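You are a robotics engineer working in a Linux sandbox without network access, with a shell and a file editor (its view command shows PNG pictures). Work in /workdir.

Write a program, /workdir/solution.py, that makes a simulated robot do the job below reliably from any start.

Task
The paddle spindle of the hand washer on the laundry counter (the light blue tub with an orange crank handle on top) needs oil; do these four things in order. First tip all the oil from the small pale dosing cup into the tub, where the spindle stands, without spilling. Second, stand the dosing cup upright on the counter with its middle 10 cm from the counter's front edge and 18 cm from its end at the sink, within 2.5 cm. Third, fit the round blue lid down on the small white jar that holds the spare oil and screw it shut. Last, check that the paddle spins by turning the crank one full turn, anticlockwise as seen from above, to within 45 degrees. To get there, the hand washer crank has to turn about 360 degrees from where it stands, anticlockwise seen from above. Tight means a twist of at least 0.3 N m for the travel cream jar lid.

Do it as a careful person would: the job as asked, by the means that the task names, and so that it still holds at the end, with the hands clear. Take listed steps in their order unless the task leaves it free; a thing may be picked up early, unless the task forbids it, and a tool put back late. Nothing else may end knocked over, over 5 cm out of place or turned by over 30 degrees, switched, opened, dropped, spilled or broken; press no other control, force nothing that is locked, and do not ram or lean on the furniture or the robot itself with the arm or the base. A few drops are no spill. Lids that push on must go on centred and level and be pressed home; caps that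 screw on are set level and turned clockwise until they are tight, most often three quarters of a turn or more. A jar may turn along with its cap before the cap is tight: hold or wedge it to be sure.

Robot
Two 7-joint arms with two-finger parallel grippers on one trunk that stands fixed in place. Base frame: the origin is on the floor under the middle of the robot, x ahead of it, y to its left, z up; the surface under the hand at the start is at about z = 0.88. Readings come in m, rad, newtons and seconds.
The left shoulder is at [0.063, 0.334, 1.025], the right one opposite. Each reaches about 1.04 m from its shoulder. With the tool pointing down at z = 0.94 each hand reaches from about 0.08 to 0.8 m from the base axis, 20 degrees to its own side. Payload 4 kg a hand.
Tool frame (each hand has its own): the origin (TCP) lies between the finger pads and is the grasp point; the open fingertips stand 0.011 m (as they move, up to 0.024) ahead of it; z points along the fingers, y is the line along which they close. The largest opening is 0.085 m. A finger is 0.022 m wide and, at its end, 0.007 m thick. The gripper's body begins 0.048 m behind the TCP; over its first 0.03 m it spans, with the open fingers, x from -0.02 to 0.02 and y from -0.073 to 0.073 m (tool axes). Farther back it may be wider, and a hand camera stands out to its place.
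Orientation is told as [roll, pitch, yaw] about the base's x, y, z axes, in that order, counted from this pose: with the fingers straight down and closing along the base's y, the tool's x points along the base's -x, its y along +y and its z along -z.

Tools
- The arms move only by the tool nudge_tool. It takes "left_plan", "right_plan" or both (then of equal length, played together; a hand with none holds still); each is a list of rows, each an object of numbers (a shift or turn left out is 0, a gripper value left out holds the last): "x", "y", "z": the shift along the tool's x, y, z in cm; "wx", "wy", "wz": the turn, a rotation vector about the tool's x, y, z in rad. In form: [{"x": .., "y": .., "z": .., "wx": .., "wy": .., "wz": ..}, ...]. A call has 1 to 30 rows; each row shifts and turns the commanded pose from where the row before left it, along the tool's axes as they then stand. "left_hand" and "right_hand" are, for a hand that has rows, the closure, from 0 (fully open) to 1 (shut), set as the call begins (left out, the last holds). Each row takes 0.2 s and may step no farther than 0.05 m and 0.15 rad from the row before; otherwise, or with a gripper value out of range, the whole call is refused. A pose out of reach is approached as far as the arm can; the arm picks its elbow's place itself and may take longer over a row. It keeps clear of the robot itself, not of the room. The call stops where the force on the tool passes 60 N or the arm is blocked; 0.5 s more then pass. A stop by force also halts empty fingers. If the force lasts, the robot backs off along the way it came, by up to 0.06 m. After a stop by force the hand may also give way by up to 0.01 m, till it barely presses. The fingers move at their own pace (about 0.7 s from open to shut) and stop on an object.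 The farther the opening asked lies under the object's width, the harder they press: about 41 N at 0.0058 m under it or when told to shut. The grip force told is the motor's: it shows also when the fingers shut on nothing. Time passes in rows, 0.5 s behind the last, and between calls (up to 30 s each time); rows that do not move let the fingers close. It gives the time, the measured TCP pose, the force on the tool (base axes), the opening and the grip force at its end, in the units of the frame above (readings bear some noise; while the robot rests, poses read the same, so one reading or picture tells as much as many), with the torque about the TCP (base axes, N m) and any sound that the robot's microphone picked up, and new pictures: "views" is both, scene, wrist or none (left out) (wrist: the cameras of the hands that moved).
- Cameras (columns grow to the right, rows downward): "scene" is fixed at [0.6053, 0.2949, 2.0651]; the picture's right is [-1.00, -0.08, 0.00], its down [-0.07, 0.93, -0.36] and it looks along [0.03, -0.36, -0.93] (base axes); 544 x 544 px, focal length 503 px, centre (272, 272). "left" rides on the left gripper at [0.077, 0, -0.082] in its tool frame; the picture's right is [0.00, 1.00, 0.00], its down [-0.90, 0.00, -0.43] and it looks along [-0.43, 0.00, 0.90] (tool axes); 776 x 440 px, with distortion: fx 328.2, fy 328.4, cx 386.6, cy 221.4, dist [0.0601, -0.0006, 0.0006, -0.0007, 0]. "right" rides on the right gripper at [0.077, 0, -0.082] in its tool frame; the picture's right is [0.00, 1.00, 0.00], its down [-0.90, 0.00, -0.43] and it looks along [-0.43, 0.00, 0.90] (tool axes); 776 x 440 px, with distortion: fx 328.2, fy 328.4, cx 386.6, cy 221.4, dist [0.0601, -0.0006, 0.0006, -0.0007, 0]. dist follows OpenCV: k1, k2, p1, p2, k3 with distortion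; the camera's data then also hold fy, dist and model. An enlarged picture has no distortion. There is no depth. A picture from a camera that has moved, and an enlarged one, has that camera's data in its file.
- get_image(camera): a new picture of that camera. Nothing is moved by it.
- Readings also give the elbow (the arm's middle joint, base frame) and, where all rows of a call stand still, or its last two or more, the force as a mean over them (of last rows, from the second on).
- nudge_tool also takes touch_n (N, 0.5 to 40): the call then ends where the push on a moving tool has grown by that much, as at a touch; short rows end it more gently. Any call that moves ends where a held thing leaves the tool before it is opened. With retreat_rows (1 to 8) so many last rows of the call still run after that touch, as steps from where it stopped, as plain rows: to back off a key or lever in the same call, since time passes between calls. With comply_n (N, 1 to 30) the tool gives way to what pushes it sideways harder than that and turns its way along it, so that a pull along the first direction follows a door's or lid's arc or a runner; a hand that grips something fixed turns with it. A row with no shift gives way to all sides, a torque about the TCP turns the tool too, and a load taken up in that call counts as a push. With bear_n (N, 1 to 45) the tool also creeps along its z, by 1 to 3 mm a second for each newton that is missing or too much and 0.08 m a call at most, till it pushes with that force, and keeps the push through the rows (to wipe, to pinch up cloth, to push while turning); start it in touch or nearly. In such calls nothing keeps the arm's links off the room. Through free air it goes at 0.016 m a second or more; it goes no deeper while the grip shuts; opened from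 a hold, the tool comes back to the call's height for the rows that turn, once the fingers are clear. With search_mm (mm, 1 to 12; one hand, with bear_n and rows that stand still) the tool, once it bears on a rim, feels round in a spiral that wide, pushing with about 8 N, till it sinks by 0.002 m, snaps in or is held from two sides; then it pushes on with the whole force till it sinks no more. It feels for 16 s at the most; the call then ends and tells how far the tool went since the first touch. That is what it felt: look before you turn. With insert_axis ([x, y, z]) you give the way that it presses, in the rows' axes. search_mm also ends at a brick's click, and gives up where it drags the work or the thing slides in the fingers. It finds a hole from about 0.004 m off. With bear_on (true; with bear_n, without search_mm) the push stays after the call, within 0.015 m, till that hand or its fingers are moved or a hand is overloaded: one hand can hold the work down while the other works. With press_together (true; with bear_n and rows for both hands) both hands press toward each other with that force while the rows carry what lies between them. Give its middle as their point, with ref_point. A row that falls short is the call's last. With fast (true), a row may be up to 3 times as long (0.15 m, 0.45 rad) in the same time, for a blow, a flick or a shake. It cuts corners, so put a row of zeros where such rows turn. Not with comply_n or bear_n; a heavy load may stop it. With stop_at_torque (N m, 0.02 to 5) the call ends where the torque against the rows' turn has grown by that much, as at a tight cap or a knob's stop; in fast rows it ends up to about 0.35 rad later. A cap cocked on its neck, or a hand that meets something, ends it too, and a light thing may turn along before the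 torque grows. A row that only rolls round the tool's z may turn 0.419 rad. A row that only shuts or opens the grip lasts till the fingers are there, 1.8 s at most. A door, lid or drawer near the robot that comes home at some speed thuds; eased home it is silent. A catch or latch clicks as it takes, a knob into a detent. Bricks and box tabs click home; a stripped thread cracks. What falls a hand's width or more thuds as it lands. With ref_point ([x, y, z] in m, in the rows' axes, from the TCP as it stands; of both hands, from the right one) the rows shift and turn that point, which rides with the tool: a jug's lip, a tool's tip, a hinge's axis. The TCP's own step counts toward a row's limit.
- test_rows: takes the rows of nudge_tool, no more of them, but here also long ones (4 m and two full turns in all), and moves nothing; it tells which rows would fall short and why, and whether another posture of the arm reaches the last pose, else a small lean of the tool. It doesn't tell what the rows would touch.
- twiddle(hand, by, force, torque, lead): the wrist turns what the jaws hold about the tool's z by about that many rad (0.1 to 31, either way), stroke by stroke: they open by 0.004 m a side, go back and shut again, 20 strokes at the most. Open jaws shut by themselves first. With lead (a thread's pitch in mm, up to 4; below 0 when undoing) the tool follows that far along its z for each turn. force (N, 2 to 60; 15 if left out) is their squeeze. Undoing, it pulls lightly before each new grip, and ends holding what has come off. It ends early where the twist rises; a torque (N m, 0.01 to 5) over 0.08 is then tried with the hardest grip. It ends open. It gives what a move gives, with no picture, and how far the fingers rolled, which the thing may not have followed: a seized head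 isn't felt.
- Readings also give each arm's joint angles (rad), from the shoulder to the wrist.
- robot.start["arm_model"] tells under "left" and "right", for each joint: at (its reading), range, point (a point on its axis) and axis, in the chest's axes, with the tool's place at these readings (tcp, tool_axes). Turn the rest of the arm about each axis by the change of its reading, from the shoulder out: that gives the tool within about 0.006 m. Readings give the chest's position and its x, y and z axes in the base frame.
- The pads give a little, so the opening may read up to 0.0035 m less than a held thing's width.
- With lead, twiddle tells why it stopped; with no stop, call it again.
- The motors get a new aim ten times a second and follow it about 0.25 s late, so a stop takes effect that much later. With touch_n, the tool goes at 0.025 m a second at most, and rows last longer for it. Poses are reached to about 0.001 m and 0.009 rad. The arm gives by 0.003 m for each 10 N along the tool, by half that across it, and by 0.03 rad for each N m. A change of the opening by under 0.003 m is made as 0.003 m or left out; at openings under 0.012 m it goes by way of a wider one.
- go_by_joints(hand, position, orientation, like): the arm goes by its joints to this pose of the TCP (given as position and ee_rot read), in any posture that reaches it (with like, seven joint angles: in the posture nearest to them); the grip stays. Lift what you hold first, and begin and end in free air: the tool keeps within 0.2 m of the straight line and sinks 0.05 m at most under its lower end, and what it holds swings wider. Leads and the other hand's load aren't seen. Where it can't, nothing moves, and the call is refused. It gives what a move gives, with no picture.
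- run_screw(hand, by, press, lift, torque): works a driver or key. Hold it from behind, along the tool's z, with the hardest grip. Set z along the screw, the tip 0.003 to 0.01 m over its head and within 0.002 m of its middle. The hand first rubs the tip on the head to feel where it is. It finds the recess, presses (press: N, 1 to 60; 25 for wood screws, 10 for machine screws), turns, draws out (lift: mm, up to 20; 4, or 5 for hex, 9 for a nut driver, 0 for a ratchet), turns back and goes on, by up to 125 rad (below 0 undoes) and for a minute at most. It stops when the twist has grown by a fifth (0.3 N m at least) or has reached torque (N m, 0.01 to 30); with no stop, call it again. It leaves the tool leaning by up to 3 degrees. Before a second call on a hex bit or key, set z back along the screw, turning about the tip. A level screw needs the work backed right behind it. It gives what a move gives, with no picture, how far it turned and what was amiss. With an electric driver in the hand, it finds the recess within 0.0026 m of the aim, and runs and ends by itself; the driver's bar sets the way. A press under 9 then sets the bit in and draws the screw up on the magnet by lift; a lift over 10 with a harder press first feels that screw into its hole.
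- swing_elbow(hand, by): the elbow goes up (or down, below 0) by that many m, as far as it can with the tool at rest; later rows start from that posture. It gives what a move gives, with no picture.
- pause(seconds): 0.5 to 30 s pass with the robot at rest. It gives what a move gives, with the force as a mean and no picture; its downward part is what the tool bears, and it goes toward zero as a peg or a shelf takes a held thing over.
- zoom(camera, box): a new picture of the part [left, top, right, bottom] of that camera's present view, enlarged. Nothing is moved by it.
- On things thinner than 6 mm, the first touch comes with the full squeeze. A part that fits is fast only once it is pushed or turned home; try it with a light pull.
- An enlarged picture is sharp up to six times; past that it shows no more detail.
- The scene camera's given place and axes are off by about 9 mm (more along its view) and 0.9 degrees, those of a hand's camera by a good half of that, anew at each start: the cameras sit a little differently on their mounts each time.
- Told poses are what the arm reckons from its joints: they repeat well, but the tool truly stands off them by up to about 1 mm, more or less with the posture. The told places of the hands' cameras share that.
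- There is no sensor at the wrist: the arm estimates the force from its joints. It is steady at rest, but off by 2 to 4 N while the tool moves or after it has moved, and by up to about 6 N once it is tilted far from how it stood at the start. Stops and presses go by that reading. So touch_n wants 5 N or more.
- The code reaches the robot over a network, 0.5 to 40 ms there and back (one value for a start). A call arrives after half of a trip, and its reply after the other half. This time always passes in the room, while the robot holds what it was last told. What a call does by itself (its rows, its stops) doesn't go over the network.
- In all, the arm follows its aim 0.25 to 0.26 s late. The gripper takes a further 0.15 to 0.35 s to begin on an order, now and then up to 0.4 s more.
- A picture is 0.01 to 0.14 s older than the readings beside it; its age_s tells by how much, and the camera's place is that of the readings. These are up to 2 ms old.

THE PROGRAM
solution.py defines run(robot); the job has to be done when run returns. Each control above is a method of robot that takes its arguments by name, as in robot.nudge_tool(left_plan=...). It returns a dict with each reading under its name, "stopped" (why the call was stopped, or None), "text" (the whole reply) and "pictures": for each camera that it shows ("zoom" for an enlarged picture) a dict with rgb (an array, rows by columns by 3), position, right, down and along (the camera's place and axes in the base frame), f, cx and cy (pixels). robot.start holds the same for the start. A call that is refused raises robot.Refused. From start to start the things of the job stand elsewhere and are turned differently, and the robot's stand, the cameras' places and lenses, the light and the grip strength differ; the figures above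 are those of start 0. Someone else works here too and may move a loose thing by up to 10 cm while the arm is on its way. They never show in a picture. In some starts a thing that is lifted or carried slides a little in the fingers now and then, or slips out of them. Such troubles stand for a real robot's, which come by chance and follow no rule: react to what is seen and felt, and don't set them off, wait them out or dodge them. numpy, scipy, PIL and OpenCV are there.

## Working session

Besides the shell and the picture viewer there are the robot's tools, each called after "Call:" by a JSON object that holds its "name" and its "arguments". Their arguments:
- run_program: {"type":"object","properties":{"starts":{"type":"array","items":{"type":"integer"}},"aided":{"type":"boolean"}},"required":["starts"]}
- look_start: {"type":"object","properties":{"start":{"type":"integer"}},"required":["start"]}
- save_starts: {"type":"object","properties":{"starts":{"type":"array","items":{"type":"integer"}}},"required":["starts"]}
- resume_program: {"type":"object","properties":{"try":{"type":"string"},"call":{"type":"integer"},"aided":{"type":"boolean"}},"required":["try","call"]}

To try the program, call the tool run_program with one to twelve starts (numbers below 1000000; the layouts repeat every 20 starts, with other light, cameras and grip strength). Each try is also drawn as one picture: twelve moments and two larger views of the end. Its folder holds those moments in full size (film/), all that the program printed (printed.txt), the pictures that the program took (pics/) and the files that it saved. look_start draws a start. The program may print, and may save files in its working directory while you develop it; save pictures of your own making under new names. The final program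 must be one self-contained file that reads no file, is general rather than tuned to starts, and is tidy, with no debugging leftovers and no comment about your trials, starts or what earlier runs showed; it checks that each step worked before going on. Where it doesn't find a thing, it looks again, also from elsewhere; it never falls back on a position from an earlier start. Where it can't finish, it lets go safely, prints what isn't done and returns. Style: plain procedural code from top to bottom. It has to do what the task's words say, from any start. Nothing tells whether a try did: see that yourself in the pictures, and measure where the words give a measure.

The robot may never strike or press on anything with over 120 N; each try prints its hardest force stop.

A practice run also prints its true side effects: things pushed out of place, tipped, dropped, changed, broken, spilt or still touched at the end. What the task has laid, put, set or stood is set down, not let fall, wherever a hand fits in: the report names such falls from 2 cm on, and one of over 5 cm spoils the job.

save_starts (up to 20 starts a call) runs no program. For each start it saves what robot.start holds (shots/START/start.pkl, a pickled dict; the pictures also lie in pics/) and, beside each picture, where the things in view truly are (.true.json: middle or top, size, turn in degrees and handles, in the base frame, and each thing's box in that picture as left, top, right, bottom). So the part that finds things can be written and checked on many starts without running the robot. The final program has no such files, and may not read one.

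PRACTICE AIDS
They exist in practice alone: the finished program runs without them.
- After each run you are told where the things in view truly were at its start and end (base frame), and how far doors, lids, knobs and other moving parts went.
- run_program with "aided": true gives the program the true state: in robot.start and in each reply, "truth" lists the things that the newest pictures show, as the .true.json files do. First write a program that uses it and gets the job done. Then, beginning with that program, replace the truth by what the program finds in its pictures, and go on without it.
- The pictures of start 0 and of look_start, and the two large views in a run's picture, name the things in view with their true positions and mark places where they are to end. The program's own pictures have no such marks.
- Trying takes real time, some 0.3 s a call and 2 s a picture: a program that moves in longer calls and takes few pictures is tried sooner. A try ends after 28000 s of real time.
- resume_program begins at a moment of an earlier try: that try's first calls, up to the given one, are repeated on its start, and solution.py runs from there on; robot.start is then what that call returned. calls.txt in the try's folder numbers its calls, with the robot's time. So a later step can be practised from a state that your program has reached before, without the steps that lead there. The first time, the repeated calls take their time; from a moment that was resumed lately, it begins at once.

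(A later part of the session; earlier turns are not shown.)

```bash
cd /workdir/dev; ls -la; wc -l main.py; cat main.py
```

```text
total 380
drwxr-xr-x 2 agent agent  4096 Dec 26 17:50 .
drwxr-xr-x 7 agent agent  4096 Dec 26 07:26 ..
-rw-r--r-- 1 agent agent  2624 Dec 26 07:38 base.py
-rw-r--r-- 1 agent agent  3372 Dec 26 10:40 c1.py
-rw-r--r-- 1 agent agent  1486 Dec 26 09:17 data.py
-rw-r--r-- 1 agent agent  2516 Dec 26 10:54 ds.py
-rw-r--r-- 1 agent agent  1038 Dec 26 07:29 e1.py
-rw-r--r-- 1 agent agent  3659 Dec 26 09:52 e10.py
-rw-r--r-- 1 agent agent  2710 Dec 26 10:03 e11.py
-rw-r--r-- 1 agent agent  3705 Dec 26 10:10 e12.py
-rw-r--r-- 1 agent agent  3640 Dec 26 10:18 e13.py
-rw-r--r-- 1 agent agent  2134 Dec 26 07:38 e2.py
-rw-r--r-- 1 agent agent  1749 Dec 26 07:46 e3.py
-rw-r--r-- 1 agent agent  2602 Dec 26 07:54 e4.py
-rw-r--r-- 1 agent agent  9983 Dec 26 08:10 e5.py
-rw-r--r-- 1 agent agent 10989 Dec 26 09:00 e6.py
-rw-r--r-- 1 agent agent  3619 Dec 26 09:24 e7.py
-rw-r--r-- 1 agent agent  2737 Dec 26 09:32 e8.py
-rw-r--r-- 1 agent agent  3683 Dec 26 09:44 e9.py
-rw-r--r-- 1 agent agent  8991 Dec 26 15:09 fake.py
-rw-r--r-- 1 agent agent  1298 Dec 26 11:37 fitik.py
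-rw-r--r-- 1 agent agent   490 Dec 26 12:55 jaw.py
-rw-r--r-- 1 agent agent  1274 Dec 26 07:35 k2.py
-rw-r--r-- 1 agent agent  2429 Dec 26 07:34 kin.py
-rwxr-xr-x 1 agent agent   181 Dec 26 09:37 lg.sh
-rw-r--r-- 1 agent agent    97 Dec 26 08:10 log.py
-rw-r--r-- 1 agent agent 40138 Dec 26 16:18 main.py
-rw-r--r-- 1 agent agent 34623 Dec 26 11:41 main_v1.py
-rw-r--r-- 1 agent agent 37409 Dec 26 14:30 main_v2.py
-rw-r--r-- 1 agent agent   556 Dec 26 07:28 mont.py
-rw-r--r-- 1 agent agent  3442 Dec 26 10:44 mounts.pkl
-rw-r--r-- 1 agent agent  3818 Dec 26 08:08 plan.py
-rw-r--r-- 1 agent agent  1263 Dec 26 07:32 rect.py
-rw-r--r-- 1 agent agent  3960 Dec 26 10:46 see.py
-rwxr-xr-x 1 agent agent   268 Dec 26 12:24 show.sh
-rw-r--r-- 1 agent agent  2858 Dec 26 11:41 sim.py
-rw-r--r-- 1 agent agent   751 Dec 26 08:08 t1.py
-rw-r--r-- 1 agent agent  1096 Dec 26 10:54 t2.py
-rw-r--r-- 1 agent agent  1800 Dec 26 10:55 t3.py
-rw-r--r-- 1 agent agent   994 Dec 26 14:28 t4.py
-rw-r--r-- 1 agent agent   356 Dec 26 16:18 t5.py
-rw-r--r-- 1 agent agent   762 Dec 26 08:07 tri.py
-rw-r--r-- 1 agent agent  1079 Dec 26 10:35 v1.py
-rw-r--r-- 1 agent agent  1848 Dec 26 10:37 v2.py
-rw-r--r-- 1 agent agent  1380 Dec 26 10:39 v3.py
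-rw-r--r-- 1 agent agent   605 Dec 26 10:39 v4.py
-rw-r--r-- 1 agent agent   929 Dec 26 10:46 v5.py
-rw-r--r-- 1 agent agent   697 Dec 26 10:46 v6.py
-rw-r--r-- 1 agent agent  4767 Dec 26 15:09 wrap.py
-rw-r--r-- 1 agent agent   926 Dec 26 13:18 x1.py
-rw-r--r-- 1 agent agent   262 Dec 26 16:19 x10.py
-rw-r--r-- 1 agent agent   927 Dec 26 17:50 x11.py
-rw-r--r-- 1 agent agent  1643 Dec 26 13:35 x2.py
-rw-r--r-- 1 agent agent  1094 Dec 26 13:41 x3.py
-rw-r--r-- 1 agent agent    71 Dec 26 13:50 x4.py
-rw-r--r-- 1 agent agent   779 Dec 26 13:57 x5.py
-rw-r--r-- 1 agent agent   893 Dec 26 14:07 x6.py
-rw-r--r-- 1 agent agent  1197 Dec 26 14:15 x7.py
-rw-r--r-- 1 agent agent  1365 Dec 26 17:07 x7b.py
-rw-r--r-- 1 agent agent   955 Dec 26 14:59 x8.py
-rw-r--r-- 1 agent agent   815 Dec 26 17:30 x9.py
-rw-r--r-- 1 agent agent  3175 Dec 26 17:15 xl.py
872 main.py
"""Oils the hand washer, stands the dosing cup, screws the jar shut and turns the crank once.

The left hand carries the cup and the lid; the right hand holds the jar and turns the crank.
Everything is found with the hand cameras. Lengths are in m, angles in degrees.
"""
import itertools

import cv2
import numpy as np
from scipy.ndimage import gaussian_filter1d
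from scipy.optimize import least_squares
from scipy.signal import fftconvolve, find_peaks
from scipy.spatial.transform import Rotation

UP = np.array([0.0, 0.0, 1.0])
COUNTER = 0.88
SHOULDER = {"left": np.array([0.063, 0.334, 1.025]), "right": np.array([0.063, -0.334, 1.025])}
HAND_LENGTH = 0.3095  # from the wrist's middle to the TCP
CRANK_RADIUS = 0.063
SEATED_LID = 0.931

# Round things: height of the top, outer and inner radius there, least score that counts as found.
RIMS = {"cup": (0.935, 0.028, 0.0252, 0.42), "jar": (0.927, 0.026, 0.0218, 0.42),
        "lid": (0.892, 0.0283, None, 0.6), "tub": (1.04, 0.1295, 0.1262, 0.27)}
# How the left hand takes them: height of the TCP, leans in order of liking, roll, opening before.
GRASPS = {"cup": (0.910, (55, 45, 38), 0, 0.085), "lid": (0.902, (0,), -126, 0.075)}
# The hand and the wrist as balls (x, y, z, radius) in the tool frame.
HAND = np.array(
    [[0, side * y, z, r] for side in (-1, 1)
     for y, z, r in ((0.036, 0.006, 0.014), (0.042, -0.018, 0.017), (0.052, -0.042, 0.021), (0.048, -0.07, 0.024))]
    + [[0, 0, -0.075, 0.027], [-0.038, 0, -0.095, 0.027], [0.081, 0, -0.094, 0.023]]
    + [[0.055, 0.025, -0.15, 0.025], [0.055, -0.025, -0.15, 0.025], [0, 0, -0.29, 0.06]]
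    + [[0, 0, -z, 0.04] for z in (0.125, 0.155, 0.185, 0.215, 0.245)])
# Places to look from, for the left and the right hand: x, y, z, heading, lean, roll.
SURVEY = [((0.40, 0.20, 1.22, 0, 0, 90), (0.36, -0.20, 1.25, 0, 0, -90)),
          ((0.52, 0.18, 1.15, -20, 0, 0), (0.45, -0.18, 1.25, 20, 0, 0)),
          ((0.40, 0.24, 1.12, -10, 25, 0), (0.40, -0.12, 1.25, 35, 25, 0)),
          ((0.46, 0.10, 1.22, -30, 50, 0), (0.46, -0.27, 1.28, 10, 40, 0)),
          ((0.38, 0.34, 1.20, 0, 20, 0), (0.30, -0.30, 1.20, 0, 20, 0))]
SECOND_SURVEY = [((0.50, 0.36, 1.25, 0, 30, 0), (0.40, 0.02, 1.25, 40, 10, 0)),
                 ((0.40, 0.05, 1.25, -35, 20, 0), (0.50, -0.32, 1.33, 0, 35, 0)),
                 ((0.32, 0.20, 1.22, -20, 15, 0), (0.36, -0.42, 1.22, 0, 10, 0))]
LOOKOUTS = [(0.38, -0.14), (0.52, -0.04), (0.36, 0.10), (0.52, 0.22), (0.36, 0.34)]
REST = {"left": (0.50, 0.42, 1.16, 10, 0, -45), "right": (0.45, -0.50, 1.25, 40, 50, 0)}
# A pose in free air for each arm, and the plain posture that it takes up there.
HUB = {"left": ((0.58, 0.10, 1.24, -25, 25, 0), [0.4, 0.3, 0, 1.0, 0, 1.4, 0]),
       "right": ((0.58, -0.28, 1.28, 6, 30, 0), [0.1, 0.2, 0, 1.1, 0, 1.3, 0])}

NOW = {}    # the newest readings
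MOUNT = {}  # each camera's offset from its TCP and its turn, in the camera's told axes
PLACE = {}  # where the things were last seen
HELD = {}   # what the left hand carries, and the lean of its grip


class Stuck(Exception):
    """A step can't be finished."""


class Slipped(Stuck):
    """The carried thing has left the fingers."""


# ---------------------------------------------------------------- geometry

def pose(hand):
    turn = Rotation.from_euler("xyz", NOW[hand + "_ee_rot"]).as_matrix()
    return np.array(NOW[hand + "_position"]), turn @ np.diag([-1.0, 1.0, -1.0])


def aim(heading, lean=0.0, roll=0.0):
    """Tool axes with the fingers leaning from straight down toward a heading, the camera on top."""
    return Rotation.from_euler("ZYZ", [heading, 180 - lean, 180 + roll], degrees=True).as_matrix()


def station(x, y, z, heading, lean, roll):
    return np.array([x, y, z]), aim(heading, lean, roll)


def way(heading):
    angle = np.radians(heading)
    return np.stack([np.cos(angle), np.sin(angle), 0 * angle], axis=-1)


def bearing(a, b):
    return np.degrees(np.arctan2(b[1] - a[1], b[0] - a[0]))


def at(p, z):
    return np.array([p[0], p[1], z])


def apart(a, b):
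    return np.hypot(a[0] - b[0], a[1] - b[1])


def swung(p, R, centre, angle):
    """The pose turned anticlockwise about the upright axis through a centre."""
    turn = Rotation.from_euler("z", angle, degrees=True).as_matrix()
    return centre + turn @ (p - centre), turn @ R


def subdivide(poses, step=0.04, turn=0.13):
    fine = [poses[0]]
    for (p0, R0), (p1, R1) in zip(poses, poses[1:]):
        w = Rotation.from_matrix(R0.T @ R1).as_rotvec()
        n = int(max(np.linalg.norm(p1 - p0) / step, np.linalg.norm(w) / turn)) + 1
        fine += [(p0 + (p1 - p0) * i / n, R0 @ Rotation.from_rotvec(w * i / n).as_matrix()) for i in range(1, n + 1)]
    return fine


# ---------------------------------------------------------------- planning

def washer_top():
    """Bridge, crank and handle as upright cylinders (x, y, radius, top)."""
    tub, bridge, crank = PLACE["tub"][:2], way(PLACE["bridge"])[:2], way(PLACE["crank"])[:2]
    return np.array([[*(tub + s * bridge), 0.02, 1.082] for s in np.arange(0, 0.13, 0.015)]
                    + [[*(tub + s * crank), 0.017, 1.098] for s in np.arange(0, 0.07, 0.015)]
                    + [[*(tub + CRANK_RADIUS * crank), 0.013, 1.15]])


def obstacles(*without):
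    """The washer, the small things, the robot's trunk and the window sill as upright cylinders."""
    sill = PLACE["corner"] + 10.55 * way(PLACE["inward"])
    posts = [[*PLACE[kind][:2], RIMS[kind][1], PLACE[kind][2]] for kind in RIMS if kind not in (*without, *HELD)]
    return np.vstack([washer_top(), posts, [-0.06, 0, 0.08, 2.0], [*sill[:2], 10, 1.21]])


def clearance(balls, p, R, posts):
    centres = p + balls[:, :3] @ R.T
    beside = np.linalg.norm(centres[:, None, :2] - posts[:, :2], axis=2) - posts[:, 2]
    above = centres[:, None, 2] - posts[:, 3]
    return (np.hypot(beside.clip(0), above.clip(0)) - balls[:, 3:]).min()


def wrist(p, R):
    return p - HAND_LENGTH * R[:, 2]


def stretch(hand, p, R):
    return np.linalg.norm(wrist(p, R) - SHOULDER[hand])


def free_grip(hand, tcp, leans, roll, room, posts):
    """Heading and lean of a grip that is clear of the obstacles and leaves the wrist some room from the shoulder.

    A grip from the side keeps the wrist bent, as a straight one flips over on the way.
    """
    outward = bearing(SHOULDER[hand], tcp)
    choices = []
    for off, lean in itertools.product(range(-100, 101, 5), leans):
        R = aim(outward + off, lean, roll)
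        cramped = max(0, room - apart(wrist(tcp, R), SHOULDER[hand]))
        short = max(0, stretch(hand, tcp + 0.06 * UP, R) - 0.72, cramped - 0.06)
        tight = max(0, 0.035 - clearance(HAND, tcp, R, posts))
        if abs(roll - off) < 160 and (lean == 0 or abs(off) >= 30 or hand == "right"):
            cost = abs(off) + 2 * abs(lean - leans[0]) + 1500 * cramped + 20000 * short + 4000 * tight
            choices.append((cost, outward + off, lean))
    return min(choices)[1:]


def tipping_path(spot, heading, side, posts):
    """Poses that tip the held cup to one side with its lip over a spot, as low as the washer allows."""
    lean = HELD["cup"]
    axis = aim(0, lean).T @ UP
    rim = (RIMS["cup"][0] - GRASPS["cup"][0]) * axis
    balls = np.vstack([HAND, [*(rim - 0.012 * axis), 0.03], [*(rim - 0.04 * axis), 0.027]])
    poses, heights = [], []
    for share in np.linspace(0, 1, 11):
        R = aim(heading, lean + share * (121 - 1.6 * lean), side * share * 137)
        mouth = R @ axis
        lip = mouth * mouth[2] - UP + max(0, 0.5 - 2 * share) * side * way(heading - 90)
        p = spot - R @ rim - RIMS["cup"][2] * lip / np.linalg.norm(lip)
        poses.append((p, R))
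        clear = (z for z in np.arange(1.09, 1.3, 0.01) if clearance(balls, p + z * UP, R, posts) > 0.018)
        heights.append(next(clear, 1.3))
    return [(p + max(heights[max(0, i - 1):i + 2]) * UP, R) for i, (p, R) in enumerate(poses)]


def plan_pour():
    """The lowest tipping path whose stream misses the bridge, the crank and the tub's wall."""
    tub, top, posts = at(PLACE["tub"], 0), washer_top(), obstacles()
    best, least = None, np.inf
    for angle, off, side in itertools.product(range(0, 360, 15), (30, 20), (-1, 1)):
        spot = tub + 0.06 * way(angle)
        heading = bearing(SHOULDER["left"], spot) + side * off
        gap = min(min(0.11 - apart(p, tub), (apart(p, top.T) - top[:, 2]).min())
                  for p in (spot, spot + 0.02 * side * way(heading - 90)))
        if gap < 0.025:
            continue
        path = tipping_path(spot, heading, side, posts)
        beyond = max(0, max(stretch("left", p, R) for p, R in path) - 0.70)
        cost = np.mean([p[2] for p, _ in path[4:9]]) - 2 * min(gap, 0.04) - 0.001 * off + 10 * beyond
        if cost < least:
            best, least = path, cost
    return best


# ---------------------------------------------------------------- moving

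def send(robot, **arguments):
    """One call of the arms; tells why it was stopped, if it was."""
    NOW.update(robot.nudge_tool(**arguments))
    if HELD and (NOW["left_width"] < 0.035 or "left the tool" in str(NOW["stopped"])):
        kind, _ = HELD.popitem()
        PLACE[kind] = at(NOW["left_position"], RIMS[kind][0])
        raise Slipped(f"the {kind} slipped out of the fingers")
    return NOW["stopped"]


def move(robot, paths, step=0.04, turn=0.13, **options):
    """Takes each hand through its poses; tells why it was stopped, if it was."""
    plans = {}
    for hand, poses in paths.items():
        fine = subdivide([pose(hand), *poses], step, turn)
        rows = [(*(100 * R0.T @ (p1 - p0)), *Rotation.from_matrix(R0.T @ R1).as_rotvec())
                for (p0, R0), (p1, R1) in zip(fine, fine[1:])]
        plans[hand + "_plan"] = [dict(zip(("x", "y", "z", "wx", "wy", "wz"), map(float, row))) for row in rows]
    length = max(map(len, plans.values()))
    for first in range(0, length, 30):
        part = {name: (rows + [{}] * (length - len(rows)))[first:first + 30] for name, rows in plans.items()}
        if send(robot, **part, **options):
            break
    return NOW["stopped"]


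def go(robot, hand, poses, step=0.04, turn=0.13):
    """A move through free air that has to arrive."""
    for _ in range(3):
        if move(robot, {hand: poses}, step, turn):
            raise Stuck(f"the {hand} arm was stopped: {NOW['stopped']}")
        poses = poses[-1:]
        p, R = pose(hand)
        if np.linalg.norm(p - poses[0][0]) < 0.004 and Rotation.from_matrix(R.T @ poses[0][1]).magnitude() < 0.05:
            return
    raise Stuck(f"the {hand} arm doesn't reach {np.round(poses[0][0], 2)}")


def arc(hand, start, end):
    """Poses from one to another on which the wrist goes round the shoulder instead of cutting close by it."""
    turn = Rotation.from_matrix(start[1].T @ end[1]).as_rotvec()
    first, last = (at(wrist(*each) - SHOULDER[hand], 0) for each in (start, end))
    poses = []
    for share in np.linspace(0, 1, 7):
        R = start[1] @ Rotation.from_rotvec(share * turn).as_matrix()
        out = first + share * (last - first)
        out *= np.interp(share, (0, 1), np.linalg.norm([first, last], axis=1)) / np.linalg.norm(out)
        poses.append((at(SHOULDER[hand] + out + HAND_LENGTH * R[:, 2], np.interp(share, (0, 1), (start[0][2], end[0][2]))), R))
    return poses


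def crossing(hand, p, R, lowest=0.99):
    """The way to a pose: up as far as the things on the counter ask, across and down."""
    p0, R0 = pose(hand)
    posts = obstacles()
    balls, posts = np.vstack([HAND, [0, 0, 0, 0.04]]), posts[posts[:, 3] < 1.2]
    needed = min(0.015, *(clearance(balls, *each, posts) - 0.002 for each in ((at(p0, max(p0[2], lowest)), R0), (p, R))))
    for floor in lowest + np.arange(0, 0.25, 0.02):
        poses = arc(hand, (at(p0, max(p0[2], floor)), R0), (at(p, max(p[2], floor)), R))
< truncated lines 324-596 >
...ther than grey."""
    floor = at(view["tcp"], view["tcp"][2] - 0.02) + np.linspace(0.002, 0.012, 6)[:, None, None] * way(np.arange(0, 360, 20))
    rgb, _ = sample(view, floor)
    return (rgb[..., 1] > 1.4 * rgb[..., 2]).mean() > 0.3


def search(robot, kind):
    """Looks over the counter for a thing that isn't where it was, from the nearest lookout on."""
    views = []
    for spot in sorted(LOOKOUTS, key=lambda spot: apart(spot, PLACE[kind])):
        travel(robot, "left", at(spot, 1.18), aim(bearing(SHOULDER["left"], spot), 0 if HELD else 15))
        views += look(robot, "left")
        found = find_ring(views, kind)
        if found is not None and len(views) > 1:
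            PLACE[kind] = found
            return
    raise Stuck(f"the {kind} isn't to be seen")


def still_there(robot, view, kind, within=0.015):
    """Notes where a thing stands now, searching if need be; tells whether that is near its old place."""
    found = measure(view, kind, PLACE[kind])
    if found is None:
        search(robot, kind)
        return False
    moved = apart(found, PLACE[kind])
    PLACE[kind] = found
    return moved < within


def look_at_washer(robot):
    views = []
    for back, turn in ((0.07, 10), (0.14, -10), (0.16, 40)):
        travel(robot, "right", at(PLACE["tub"], 1.3) - back * way(turn), aim(turn, 35))
        views += look(robot, "right")
        if find_washer(views):
            return
    raise Stuck("the washer isn't to be seen")


# ---------------------------------------------------------------- the steps

def survey(robot):
    """Looks at the counter from several sides, calibrates the cameras and finds all the things."""
    views = [view_of("left"), view_of("right")]
    for view in views:
        MOUNT[view["hand"]] = np.r_[(view["position"] - view["tcp"]) @ view["axes"], 0, 0, 0]
    for stations in (SURVEY, SECOND_SURVEY):
        for left, right in stations:
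            if move(robot, {"left": [station(*left)], "right": [station(*right)]}):
                raise Stuck(f"the arms were stopped: {NOW['stopped']}")
            views += look(robot, "left", "right")
        calibrated = calibrate(views)
        for kind in ("cup", "jar", "lid"):
            PLACE[kind] = find_ring(views, kind)
        missing = [kind for kind in ("cup", "jar", "lid") if PLACE[kind] is None]
        missing += [name for name, find in (("washer", find_washer), ("counter's edges", find_counter)) if not find(views)]
        if calibrated and not missing:
            break
    if missing:
        raise Stuck("not found: " + ", ".join(missing))
    PLACE["cloth"] = find_cloth(views)
    go(robot, "right", [station(*REST["right"])])


def take(robot, kind, special=None):
    """Finds the cup or the lid again from close by and grips it with the left hand.

    A special grip is given as the TCP's height, the heading and the lean.
    """
    height, leans, roll, opening = GRASPS[kind]
    straighten(robot, "left")
    for _ in range(8):
        grip(robot, "left", 0.085)
        usual = height, *free_grip("left", at(PLACE[kind], height), leans, roll, 0.33, obstacles(kind))
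        height, heading, lean = special or usual
        R = aim(heading, lean, roll)
        travel(robot, "left", at(PLACE[kind], height + 0.09) - 0.04 * at(R[:, 0], 0), R)
        NOW.update(robot.swing_elbow(hand="left", by=0.2))
        if not still_there(robot, *look(robot, "left"), kind):
            continue
        grasp = at(PLACE[kind], height)
        go(robot, "left", [(at(grasp, RIMS[kind][0] + 0.03), R)])
        grip(robot, "left", opening)
        if not move(robot, {"left": [(grasp, R)]}, step=0.005, touch_n=10):
            found = measure(*look(robot, "left"), kind, PLACE[kind], reach=0.01)
            if found is not None and apart(found, grasp) < 0.006 and abs(grip(robot, "left", 0) - 0.055) < 0.008:
                HELD[kind] = lean
                return
        grip(robot, "left", 0.085)
        rise(robot, "left", 0.07)
    raise Stuck(f"the {kind} couldn't be gripped")


def set_down(robot, place):
    """Lowers what the left hand holds until it stands at a place, lets go and rises."""
    (kind, lean), = HELD.items()
    height, _, roll, _ = GRASPS[kind]
    heading, _ = free_grip("left", at(place, height), (lean,), roll, 0.33, obstacles())
    R = aim(heading, lean, roll)
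    travel(robot, "left", at(place, height + 0.02), R, lowest=height + 0.07)
    if not move(robot, {"left": [(at(place, height - 0.016), R)]}, step=0.002, touch_n=5):
        raise Stuck(f"the {kind} didn't meet the counter")
    release(robot, 0.085)
    PLACE[kind] = at(place, RIMS[kind][0])
    go(robot, "left", [(at(place, height + 0.07), R), (at(place, height + 0.09) - 0.04 * at(R[:, 0], 0), R)], step=0.02)


def take_off_cloth(robot, cloth):
    """Takes the cup from a cloth that may cling to its foot.

    The right fingers pin the cloth and the cup passes over them, which rolls the cloth off under its base.
    """
    first_seen, away = PLACE["cup"], bearing(cloth, PLACE["cup"])
    side = np.sign(way(away)[0])
    finger = aim(away + 75 * side, 65)
    take(robot, "cup", special=(0.917, away - 90 * side, 45))
    cup, R = pose("left")
    if apart(cup, first_seen) > 0.02:
        return
    pin = at(cup, 0.895) - 0.072 * way(away) - 0.015 * finger[:, 2]
    waiting = pin + 0.1 * UP - 0.06 * way(away + 90 * side)
    travel(robot, "right", waiting, finger)
    go(robot, "right", [(pin + 0.015 * UP, finger)], step=0.02)
    move(robot, {"right": [(pin - 0.015 * UP, finger)]}, step=0.002, touch_n=8)
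    move(robot, {"right": [(pose("right")[0] - 0.02 * UP, finger)]}, step=0.004)
    raised = cup + 0.039 * UP
    move(robot, {"left": [(cup + 0.022 * UP - 0.008 * way(away), R), (raised - 0.03 * way(away), R)]}, step=0.005)
    for pull, twist in itertools.product((17, 24), (0, -25, 25)):
        _, twisted = swung(cup, R, cup, twist)
        move(robot, {"left": [(raised - 0.07 * way(away), twisted)]}, step=0.005)
        clinging = move(robot, {"left": [(raised - 0.16 * way(away), twisted)]}, step=0.0035, touch_n=pull)
        if not clinging:
            break
    go(robot, "right", [(pin + 0.035 * UP, finger), (waiting, finger)], step=0.01)
    if clinging:
        raise Stuck("a cloth clings to the cup")


def pour_oil(robot):
    if PLACE["cloth"] is not None:
        grip(robot, "right", 0)
        straighten(robot, "right")
        take_off_cloth(robot, PLACE["cloth"])
        travel(robot, "right", *station(*REST["right"]), lowest=1.1)
        grip(robot, "right", 0.085)
    for _ in range(5):
        if not HELD:
            take(robot, "cup")
        path = plan_pour()
        p, R = pose("left")
        outward = bearing(SHOULDER["left"], PLACE["tub"])
        side = np.sign(np.cross(p - SHOULDER["left"], R[:, 2])[2])
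        above = at(SHOULDER["left"], 1.2) + 0.73 * way(outward), aim(outward + 20 * side, HELD["cup"])
        travel(robot, "left", *above, step=0.025)
        tub = find_ring(look(robot, "left", "right"), "tub", PLACE["tub"])
        if tub is None or apart(tub, PLACE["tub"]) > 0.012:
            travel(robot, "left", *station(0.42, 0.15, 1.2, -20, HELD["cup"], 0), step=0.025)
            look_at_washer(robot)
            go(robot, "right", [station(*REST["right"])])
            continue
        go(robot, "left", [(above[0], path[0][1])])
        NOW.update(robot.swing_elbow(hand="left", by=0.2))
        travel(robot, "left", *path[0], lowest=1.17, step=0.02)
        go(robot, "left", path[1:], step=0.01, turn=0.05)
        NOW.update(robot.pause(seconds=4))
        go(robot, "left", path[::-1])
        travel(robot, "left", above[0], path[0][1], lowest=1.17)
        if not oil_in_cup(*look(robot, "left")):
            return
    raise Stuck("oil is left in the cup")


def stand_cup(robot):
    goal = PLACE["corner"] + 0.10 * way(PLACE["inward"]) + 0.18 * way(PLACE["inward"] + 90)
    for _ in range(4):
        try:
            if not HELD:
                take(robot, "cup")
            set_down(robot, goal)
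        except Slipped as slip:
            print(f"Once more: {slip}.")
            continue
        still_there(robot, *look(robot, "left"), "cup")
        if apart(PLACE["cup"], goal) < 0.015:
            return
    raise Stuck("the cup doesn't stand at its place")


def held_lid(view):
    """From the TCP to the middle of the held lid's top; its size in the picture gives its depth."""
    centre, radius, fit = fit_ring(view, "lid", view["tcp"] - (GRASPS["lid"][0] - RIMS["lid"][0]) * UP)
    origin, _ = camera(view)
    return origin + (centre - origin) * RIMS["lid"][1] / radius - view["tcp"] if fit > 0.35 else None


def start_lid(robot):
    """Sets the held lid on the jar and runs it down the thread; tells whether it then sits there."""
    for _ in range(5):
        R = aim(bearing(SHOULDER["left"], PLACE["jar"]), 0, GRASPS["lid"][2])
        travel(robot, "left", at(PLACE["jar"], 0.98) - 0.06 * R[:, 0], R, lowest=0.97, step=0.03)
        view, = look(robot, "left")
        if still_there(robot, view, "jar"):
            break
    else:
        raise Stuck("the jar keeps moving")
    lid = held_lid(view)
    if lid is None:
        set_down(robot, PLACE["lid"])
        return False
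    seat = at(PLACE["jar"], SEATED_LID) - lid
    go(robot, "left", [(at(seat, 0.98), R), (seat + 0.014 * UP, R)], step=0.02)
    if not move(robot, {"left": [(seat - 0.006 * UP, R)]}, step=0.001, touch_n=6):
        return False
    send(robot, left_plan=[{}] * 4, bear_n=20)
    for _ in range(3):
        if send(robot, left_plan=[{"wz": 0.1}] * 13, bear_n=20, stop_at_torque=0.6, ref_point=(R.T @ lid).tolist()):
            break
    release(robot, 0.08)
    rise(robot, "left", 0.06)
    R = aim(bearing(SHOULDER["left"], PLACE["jar"]), 0, 40)
    go(robot, "left", [(at(PLACE["jar"], 1.02) - 0.04 * R[:, 0], R)])
    found = measure(*look(robot, "left"), "lid", PLACE["jar"], reach=0.02, top=SEATED_LID + 0.001)
    if found is None:
        return False
    PLACE.update(lid=found, jar=at(found, RIMS["jar"][0]))
    return True


def tighten_lid(robot):
    """The right hand holds the jar while the left, leaning out of its way, turns the lid tight."""
    jar = at(PLACE["jar"], 0)
    heading, lean = free_grip("right", jar + 0.902 * UP, (62,), 0, 0.265, obstacles("jar", "lid"))
    hold, hold_axes = jar + 0.902 * UP - 0.008 * way(heading), aim(heading, lean)
    lead = np.clip(bearing(SHOULDER["left"], jar) + 135 - heading, -10, 30)
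    R = aim(heading + 180 + lead, 30, 180)
    grasp = jar + 0.9255 * UP - 0.018 * R[:, 2]
    stroke = [swung(grasp, R, jar, -angle) for angle in np.arange(0, lead + 31, 2)]
    waiting = grasp + 0.08 * way(heading) + 0.1 * UP
    go(robot, "left", [(waiting, R)])
    straighten(robot, "right")
    travel(robot, "right", hold + 0.05 * UP, hold_axes)
    go(robot, "right", [(hold, hold_axes)], step=0.01)
    if abs(grip(robot, "right", 0) - 0.054) > 0.006:
        raise Stuck("the right hand didn't get hold of the jar")
    go(robot, "left", [(grasp - 0.04 * R[:, 2], R), (grasp, R)], step=0.015)
    tight, firm_strokes = False, 0
    for _ in range(12):
        if abs(grip(robot, "left", 0) - 0.058) > 0.004:
            break
        stopped = move(robot, {"left": stroke[1:]}, stop_at_torque=0.8)
        twist = NOW["left_moment"][2]
        grip(robot, "left", 0.075)
        firm_strokes += twist - NOW["left_moment"][2] > 0.3  # in a weak hold the jar slips before the stop
        tight = "torque" in str(stopped) or firm_strokes > 1
        if stopped or tight:
            break
        go(robot, "left", stroke[::3][::-1])
    grip(robot, "left", 0.08)
    p, turned = pose("left")
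    go(robot, "left", [(p - 0.05 * turned[:, 2], turned), (waiting, R)])
    travel(robot, "left", *station(*REST["left"]))
    grip(robot, "right", 0.085)
    rise(robot, "right", 0.1)
    if not tight:
        raise Stuck("the lid didn't come tight")
    if measure(*look(robot, "right"), "lid", jar, reach=0.02, top=SEATED_LID) is None:
        raise Stuck("the lid isn't seen on the jar")


def close_jar(robot):
    for _ in range(5):
        try:
            if not HELD:
                take(robot, "lid")
            if start_lid(robot):
                return tighten_lid(robot)
        except Slipped as slip:
            print(f"Once more: {slip}.")
    raise Stuck("the lid doesn't sit on the jar")


def turn_crank(robot):
    """The handle is fixed to the crank, so the hand turns with it, a quarter of a turn at a time."""
    grip(robot, "right", 0.06)
    straighten(robot, "right")
    look_at_washer(robot)
    start, turned = PLACE["crank"] - PLACE["bridge"], 0
    for _ in range(5):
        tub, angle, outward = at(PLACE["tub"], 0), PLACE["crank"], bearing(SHOULDER["right"], PLACE["tub"])
        while turned < 358:
            off = (angle - outward + 50) % 90 - 50
            by = min(45 - off, 360 - turned)
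            grasp, R = tub + CRANK_RADIUS * way(angle) + 1.13 * UP, aim(outward + off, 45)
            if pose("right")[0][2] > 1.16:
                go(robot, "right", [(grasp + 0.07 * UP, R)])
                if move(robot, {"right": [(grasp, R)]}, step=0.005, touch_n=8):
                    break
            else:
                go(robot, "right", [(grasp, R)])
            if abs(grip(robot, "right", 0) - 0.0235) > 0.005:
                break
            go(robot, "right", [swung(grasp, R, tub, part) for part in np.linspace(0, by, int(by / 4) + 2)[1:]])
            grip(robot, "right", 0.06)
            angle, turned = angle + by, turned + by
        grip(robot, "right", 0.06)
        rise(robot, "right", 0.08)
        look_at_washer(robot)
        turned += (PLACE["crank"] - PLACE["bridge"] - start - turned + 180) % 360 - 180
        if turned > 340:
            return
    raise Stuck(f"the crank turned by {turned:.0f} degrees only")


def let_go(robot):
    """Puts back what is carried, opens both hands and lifts them clear."""
    try:
        if HELD:
            set_down(robot, PLACE[next(iter(HELD))])
    except (Stuck, robot.Refused) as trouble:
        print(f"Not put back: {trouble}.")
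    HELD.clear()
    for hand in ("left", "right"):
        grip(robot, hand, 0.085)
        p, R = pose(hand)
        move(robot, {hand: [(at(p, max(p[2], 1.22)), R)]}, step=0.02)


def run(robot):
    for notes in (NOW, MOUNT, PLACE, HELD):
        notes.clear()
    NOW.update(robot.start)
    steps = [("pour the oil into the tub", pour_oil), ("stand the cup at its place", stand_cup),
             ("screw the lid on the jar", close_jar), ("turn the crank once", turn_crank)]
    try:
        survey(robot)
        while steps:
            steps[0][1](robot)
            print(f"Done: {steps.pop(0)[0]}.")
    except (Stuck, robot.Refused) as trouble:
        print(f"Stopped: {trouble}. Not done: {'; '.join(name for name, _ in steps)}.")
        let_go(robot)
```

```bash
cd /workdir/dev; sed -n 225,400p main.py
```

```text
def go(robot, hand, poses, step=0.04, turn=0.13):
    """A move through free air that has to arrive."""
    for _ in range(3):
        if move(robot, {hand: poses}, step, turn):
            raise Stuck(f"the {hand} arm was stopped: {NOW['stopped']}")
        poses = poses[-1:]
        p, R = pose(hand)
        if np.linalg.norm(p - poses[0][0]) < 0.004 and Rotation.from_matrix(R.T @ poses[0][1]).magnitude() < 0.05:
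            return
    raise Stuck(f"the {hand} arm doesn't reach {np.round(poses[0][0], 2)}")


def arc(hand, start, end):
    """Poses from one to another on which the wrist goes round the shoulder instead of cutting close by it."""
    turn = Rotation.from_matrix(start[1].T @ end[1]).as_rotvec()
    first, last = (at(wrist(*each) - SHOULDER[hand], 0) for each in (start, end))
    poses = []
    for share in np.linspace(0, 1, 7):
        R = start[1] @ Rotation.from_rotvec(share * turn).as_matrix()
        out = first + share * (last - first)
        out *= np.interp(share, (0, 1), np.linalg.norm([first, last], axis=1)) / np.linalg.norm(out)
        poses.append((at(SHOULDER[hand] + out + HAND_LENGTH * R[:, 2], np.interp(share, (0, 1), (start[0][2], end[0][2]))), R))
    return poses


def crossing(hand, p, R, lowest=0.99):
    """The way to a pose: up as far as the things on the counter ask, across and down."""
    p0, R0 = pose(hand)
    posts = obstacles()
    balls, posts = np.vstack([HAND, [0, 0, 0, 0.04]]), posts[posts[:, 3] < 1.2]
    needed = min(0.015, *(clearance(balls, *each, posts) - 0.002 for each in ((at(p0, max(p0[2], lowest)), R0), (p, R))))
    for floor in lowest + np.arange(0, 0.25, 0.02):
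        poses = arc(hand, (at(p0, max(p0[2], floor)), R0), (at(p, max(p[2], floor)), R))
        if all(clearance(balls, *each, posts) > needed for each in subdivide(poses)):
            break
    return poses + [(p, R)]


def travel(robot, hand, p, R, lowest=0.99, step=0.04):
    go(robot, hand, crossing(hand, p, R, lowest), step)


def straighten(robot, hand):
    """Long moves let the elbow sink and wind the wrist up; this restores the plain posture."""
    place, posture = HUB[hand]
    p, R = station(*place)
    move(robot, {hand: crossing(hand, p, R)})
    if NOW["stopped"] or pose(hand)[0][2] < 1.2:
        raise Stuck(f"the {hand} arm doesn't get clear of the counter")
    turn = Rotation.from_matrix(R @ np.diag([-1.0, 1.0, -1.0])).as_euler("xyz")
    NOW.update(robot.go_by_joints(hand=hand, position=p.tolist(), orientation=turn.tolist(), like=posture))


def rise(robot, hand, by):
    p, R = pose(hand)
    go(robot, hand, [(p + by * UP, R)], step=0.02)


def grip(robot, hand, width):
    """Sets the opening and tells what it then reads."""
    send(robot, **{hand + "_plan": [{}], hand + "_hand": 1 - width / 0.085})
    return NOW[hand + "_width"]


def release(robot, width):
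    HELD.clear()
    grip(robot, "left", width)


# ---------------------------------------------------------------- seeing

def view_of(hand):
    picture = NOW["pictures"][hand]
    axes = np.column_stack([picture["right"], picture["down"], picture["along"]])
    return dict(picture, hand=hand, tcp=pose(hand)[0], axes=axes, rgb=picture["rgb"].astype(np.float32))


def look(robot, *hands):
    send(robot, **{hand + "_plan": [{}] for hand in hands}, views="wrist")
    return [view_of(hand) for hand in hands]


def camera(view, mounts=MOUNT):
    mount = mounts[view["hand"]]
    return view["tcp"] + view["axes"] @ mount[:3], view["axes"] @ Rotation.from_rotvec(mount[3:]).as_matrix()


def sample(view, points):
    """The colours that a view shows at a table of points, and which of them it sees beside its fingers."""
    origin, axes = camera(view)
    x, y, z = np.moveaxis(((points - origin) @ axes).astype(np.float32), -1, 0)
    ray = (x + 1j * y) / z.clip(1e-3)
    r2 = (ray.real ** 2 + ray.imag ** 2).clip(0, 4)
    k1, k2, p1, p2 = map(float, view["dist"][:4])
    ray = ray * (1 + k1 * r2 + k2 * r2 ** 2 + ray * (p2 - 1j * p1)) + 2 * r2 * (p2 + 1j * p1)
    u = (view["cx"] - 0.5 + view["f"] * ray.real).clip(-9, 9999).astype(np.float32)
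    v = (view["cy"] - 0.5 + view["fy"] * ray.imag).clip(-9, 9999).astype(np.float32)
    height, width = view["rgb"].shape[:2]
    aside = abs(u - view["cx"])
    fingers = (aside > 105) & (v > view["cy"] + 35 + 0.45 * (aside - 140).clip(0))
    seen = (r2 < 4) & (u > 1) & (u < width - 2) & (v > 1) & (v < height - 10) & ~fingers
    return cv2.remap(view["rgb"], u, v, cv2.INTER_LINEAR, borderMode=cv2.BORDER_REPLICATE), seen


def grid(low, high, z, step):
    x, y = np.meshgrid(np.arange(low[0], high[0], step), np.arange(low[1], high[1], step), indexing="ij")
    return np.dstack([x, y, np.full_like(x, z)])


def tie_points(views, height, step=0.002, half=8, reach=9):
    """Spots on the counter that two views both show: the views' numbers and where each puts the spot."""
    points = grid((0.2, -0.45), (0.8, 0.7), height, step)
    plans, usable, ties = [], [], []
    for view in views:
        rgb, seen = sample(view, points)
        plans.append(cv2.GaussianBlur(rgb.mean(2), (0, 0), 0.8))
        usable.append(cv2.erode(seen.astype(np.uint8), np.ones((19, 19))))
    wide = half + reach
    for i, j in itertools.combinations(range(len(views)), 2):
        shared = np.pad((usable[i] & usable[j])[wide:-wide, wide:-wide], wide)
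        corners = cv2.goodFeaturesToTrack(plans[i], 80, 0.02, 7, mask=shared, blockSize=7)
        for c, r in [] if corners is None else corners[:, 0].astype(int):
            match = cv2.matchTemplate(plans[j][r - wide:r + wide + 1, c - wide:c + wide + 1],
                                      plans[i][r - half:r + half + 1, c - half:c + half + 1], cv2.TM_CCOEFF_NORMED)
            a, b = np.unravel_index(match.argmax(), match.shape)
            if match[a, b] < 0.93 or min(a, b) == 0 or max(a, b) == 2 * reach:
                continue
            m = match[a - 1:a + 2, b - 1:b + 2]
            skew = (m[0, 2] + m[2, 0] - m[0, 0] - m[2, 2]) / 4
            bend = np.array([[2 * m[1, 1] - m[0, 1] - m[2, 1], skew], [skew, 2 * m[1, 1] - m[1, 0] - m[1, 2]]])
            if np.linalg.eigvalsh(bend)[0] > 0.01:
                shift = np.linalg.solve(2 * bend, [m[2, 1] - m[0, 1], m[1, 2] - m[1, 0]]) + [a - reach, b - reach]
                ties.append((i, j, points[r, c], points[r, c] + at(shift * step, 0)))
    return ties


def calibrate(views):
    """Corrects the cameras' mounts so that the views agree on the flat things on the counter."""
    height = COUNTER + 0.003
    ties = tie_points(views, height)
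    if len(ties) < 60:
        return False
    first, second, spot_first, spot_second = map(np.array, zip(*ties))
    origins, axes = map(np.array, zip(*map(camera, views)))
    rays = [(n, np.einsum("nji,nj->ni", axes[n], spot - origins[n]))
            for n, spot in ((first, spot_first), (second, spot_second))]
    told = np.r_[MOUNT["left"], MOUNT["right"]]

    def misfit(x):
        origins, axes = map(np.array, zip(*(camera(view, {"left": x[:6], "right": x[6:]}) for view in views)))
        slants, spots = [], []
        for n, ray in rays:
            dx, dy, dz = np.einsum("nij,nj->in", axes[n], ray)
            slants.append((dx + 1j * dy) / -dz)
            spots.append(origins[n, 0] + 1j * origins[n, 1] + slants[-1] * (origins[n, 2] - height))
        parallax = slants[0] - slants[1]
        gap = (spots[0] - spots[1]) * abs(parallax) / parallax
        return np.r_[gap.imag / 0.0003, gap.real / np.hypot(0.0003, 0.001 * abs(parallax)),
                     (x - told) / np.tile(np.repeat([0.006, 0.012], 3), 2)]

    x = told
    for loss in ("soft_l1", "cauchy"):
        x = least_squares(misfit, x, loss=loss, x_scale=0.003).x
    MOUNT.update(left=x[:6], right=x[6:])
    return True


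def shade(kind, rgb):
    """A value that is high on a thing's top: blueness for the lid, brightness for the pale rims."""
    return (rgb[..., 2] - rgb[..., 0]) / 128 if kind == "lid" else np.log(rgb.mean(-1) + 20)


def find_ring(views, kind, near=None, reach=0.12, top=None):
    """The place where the views show a thing's round top best, or None."""
    height, outer, inner, enough = RIMS[kind]
```

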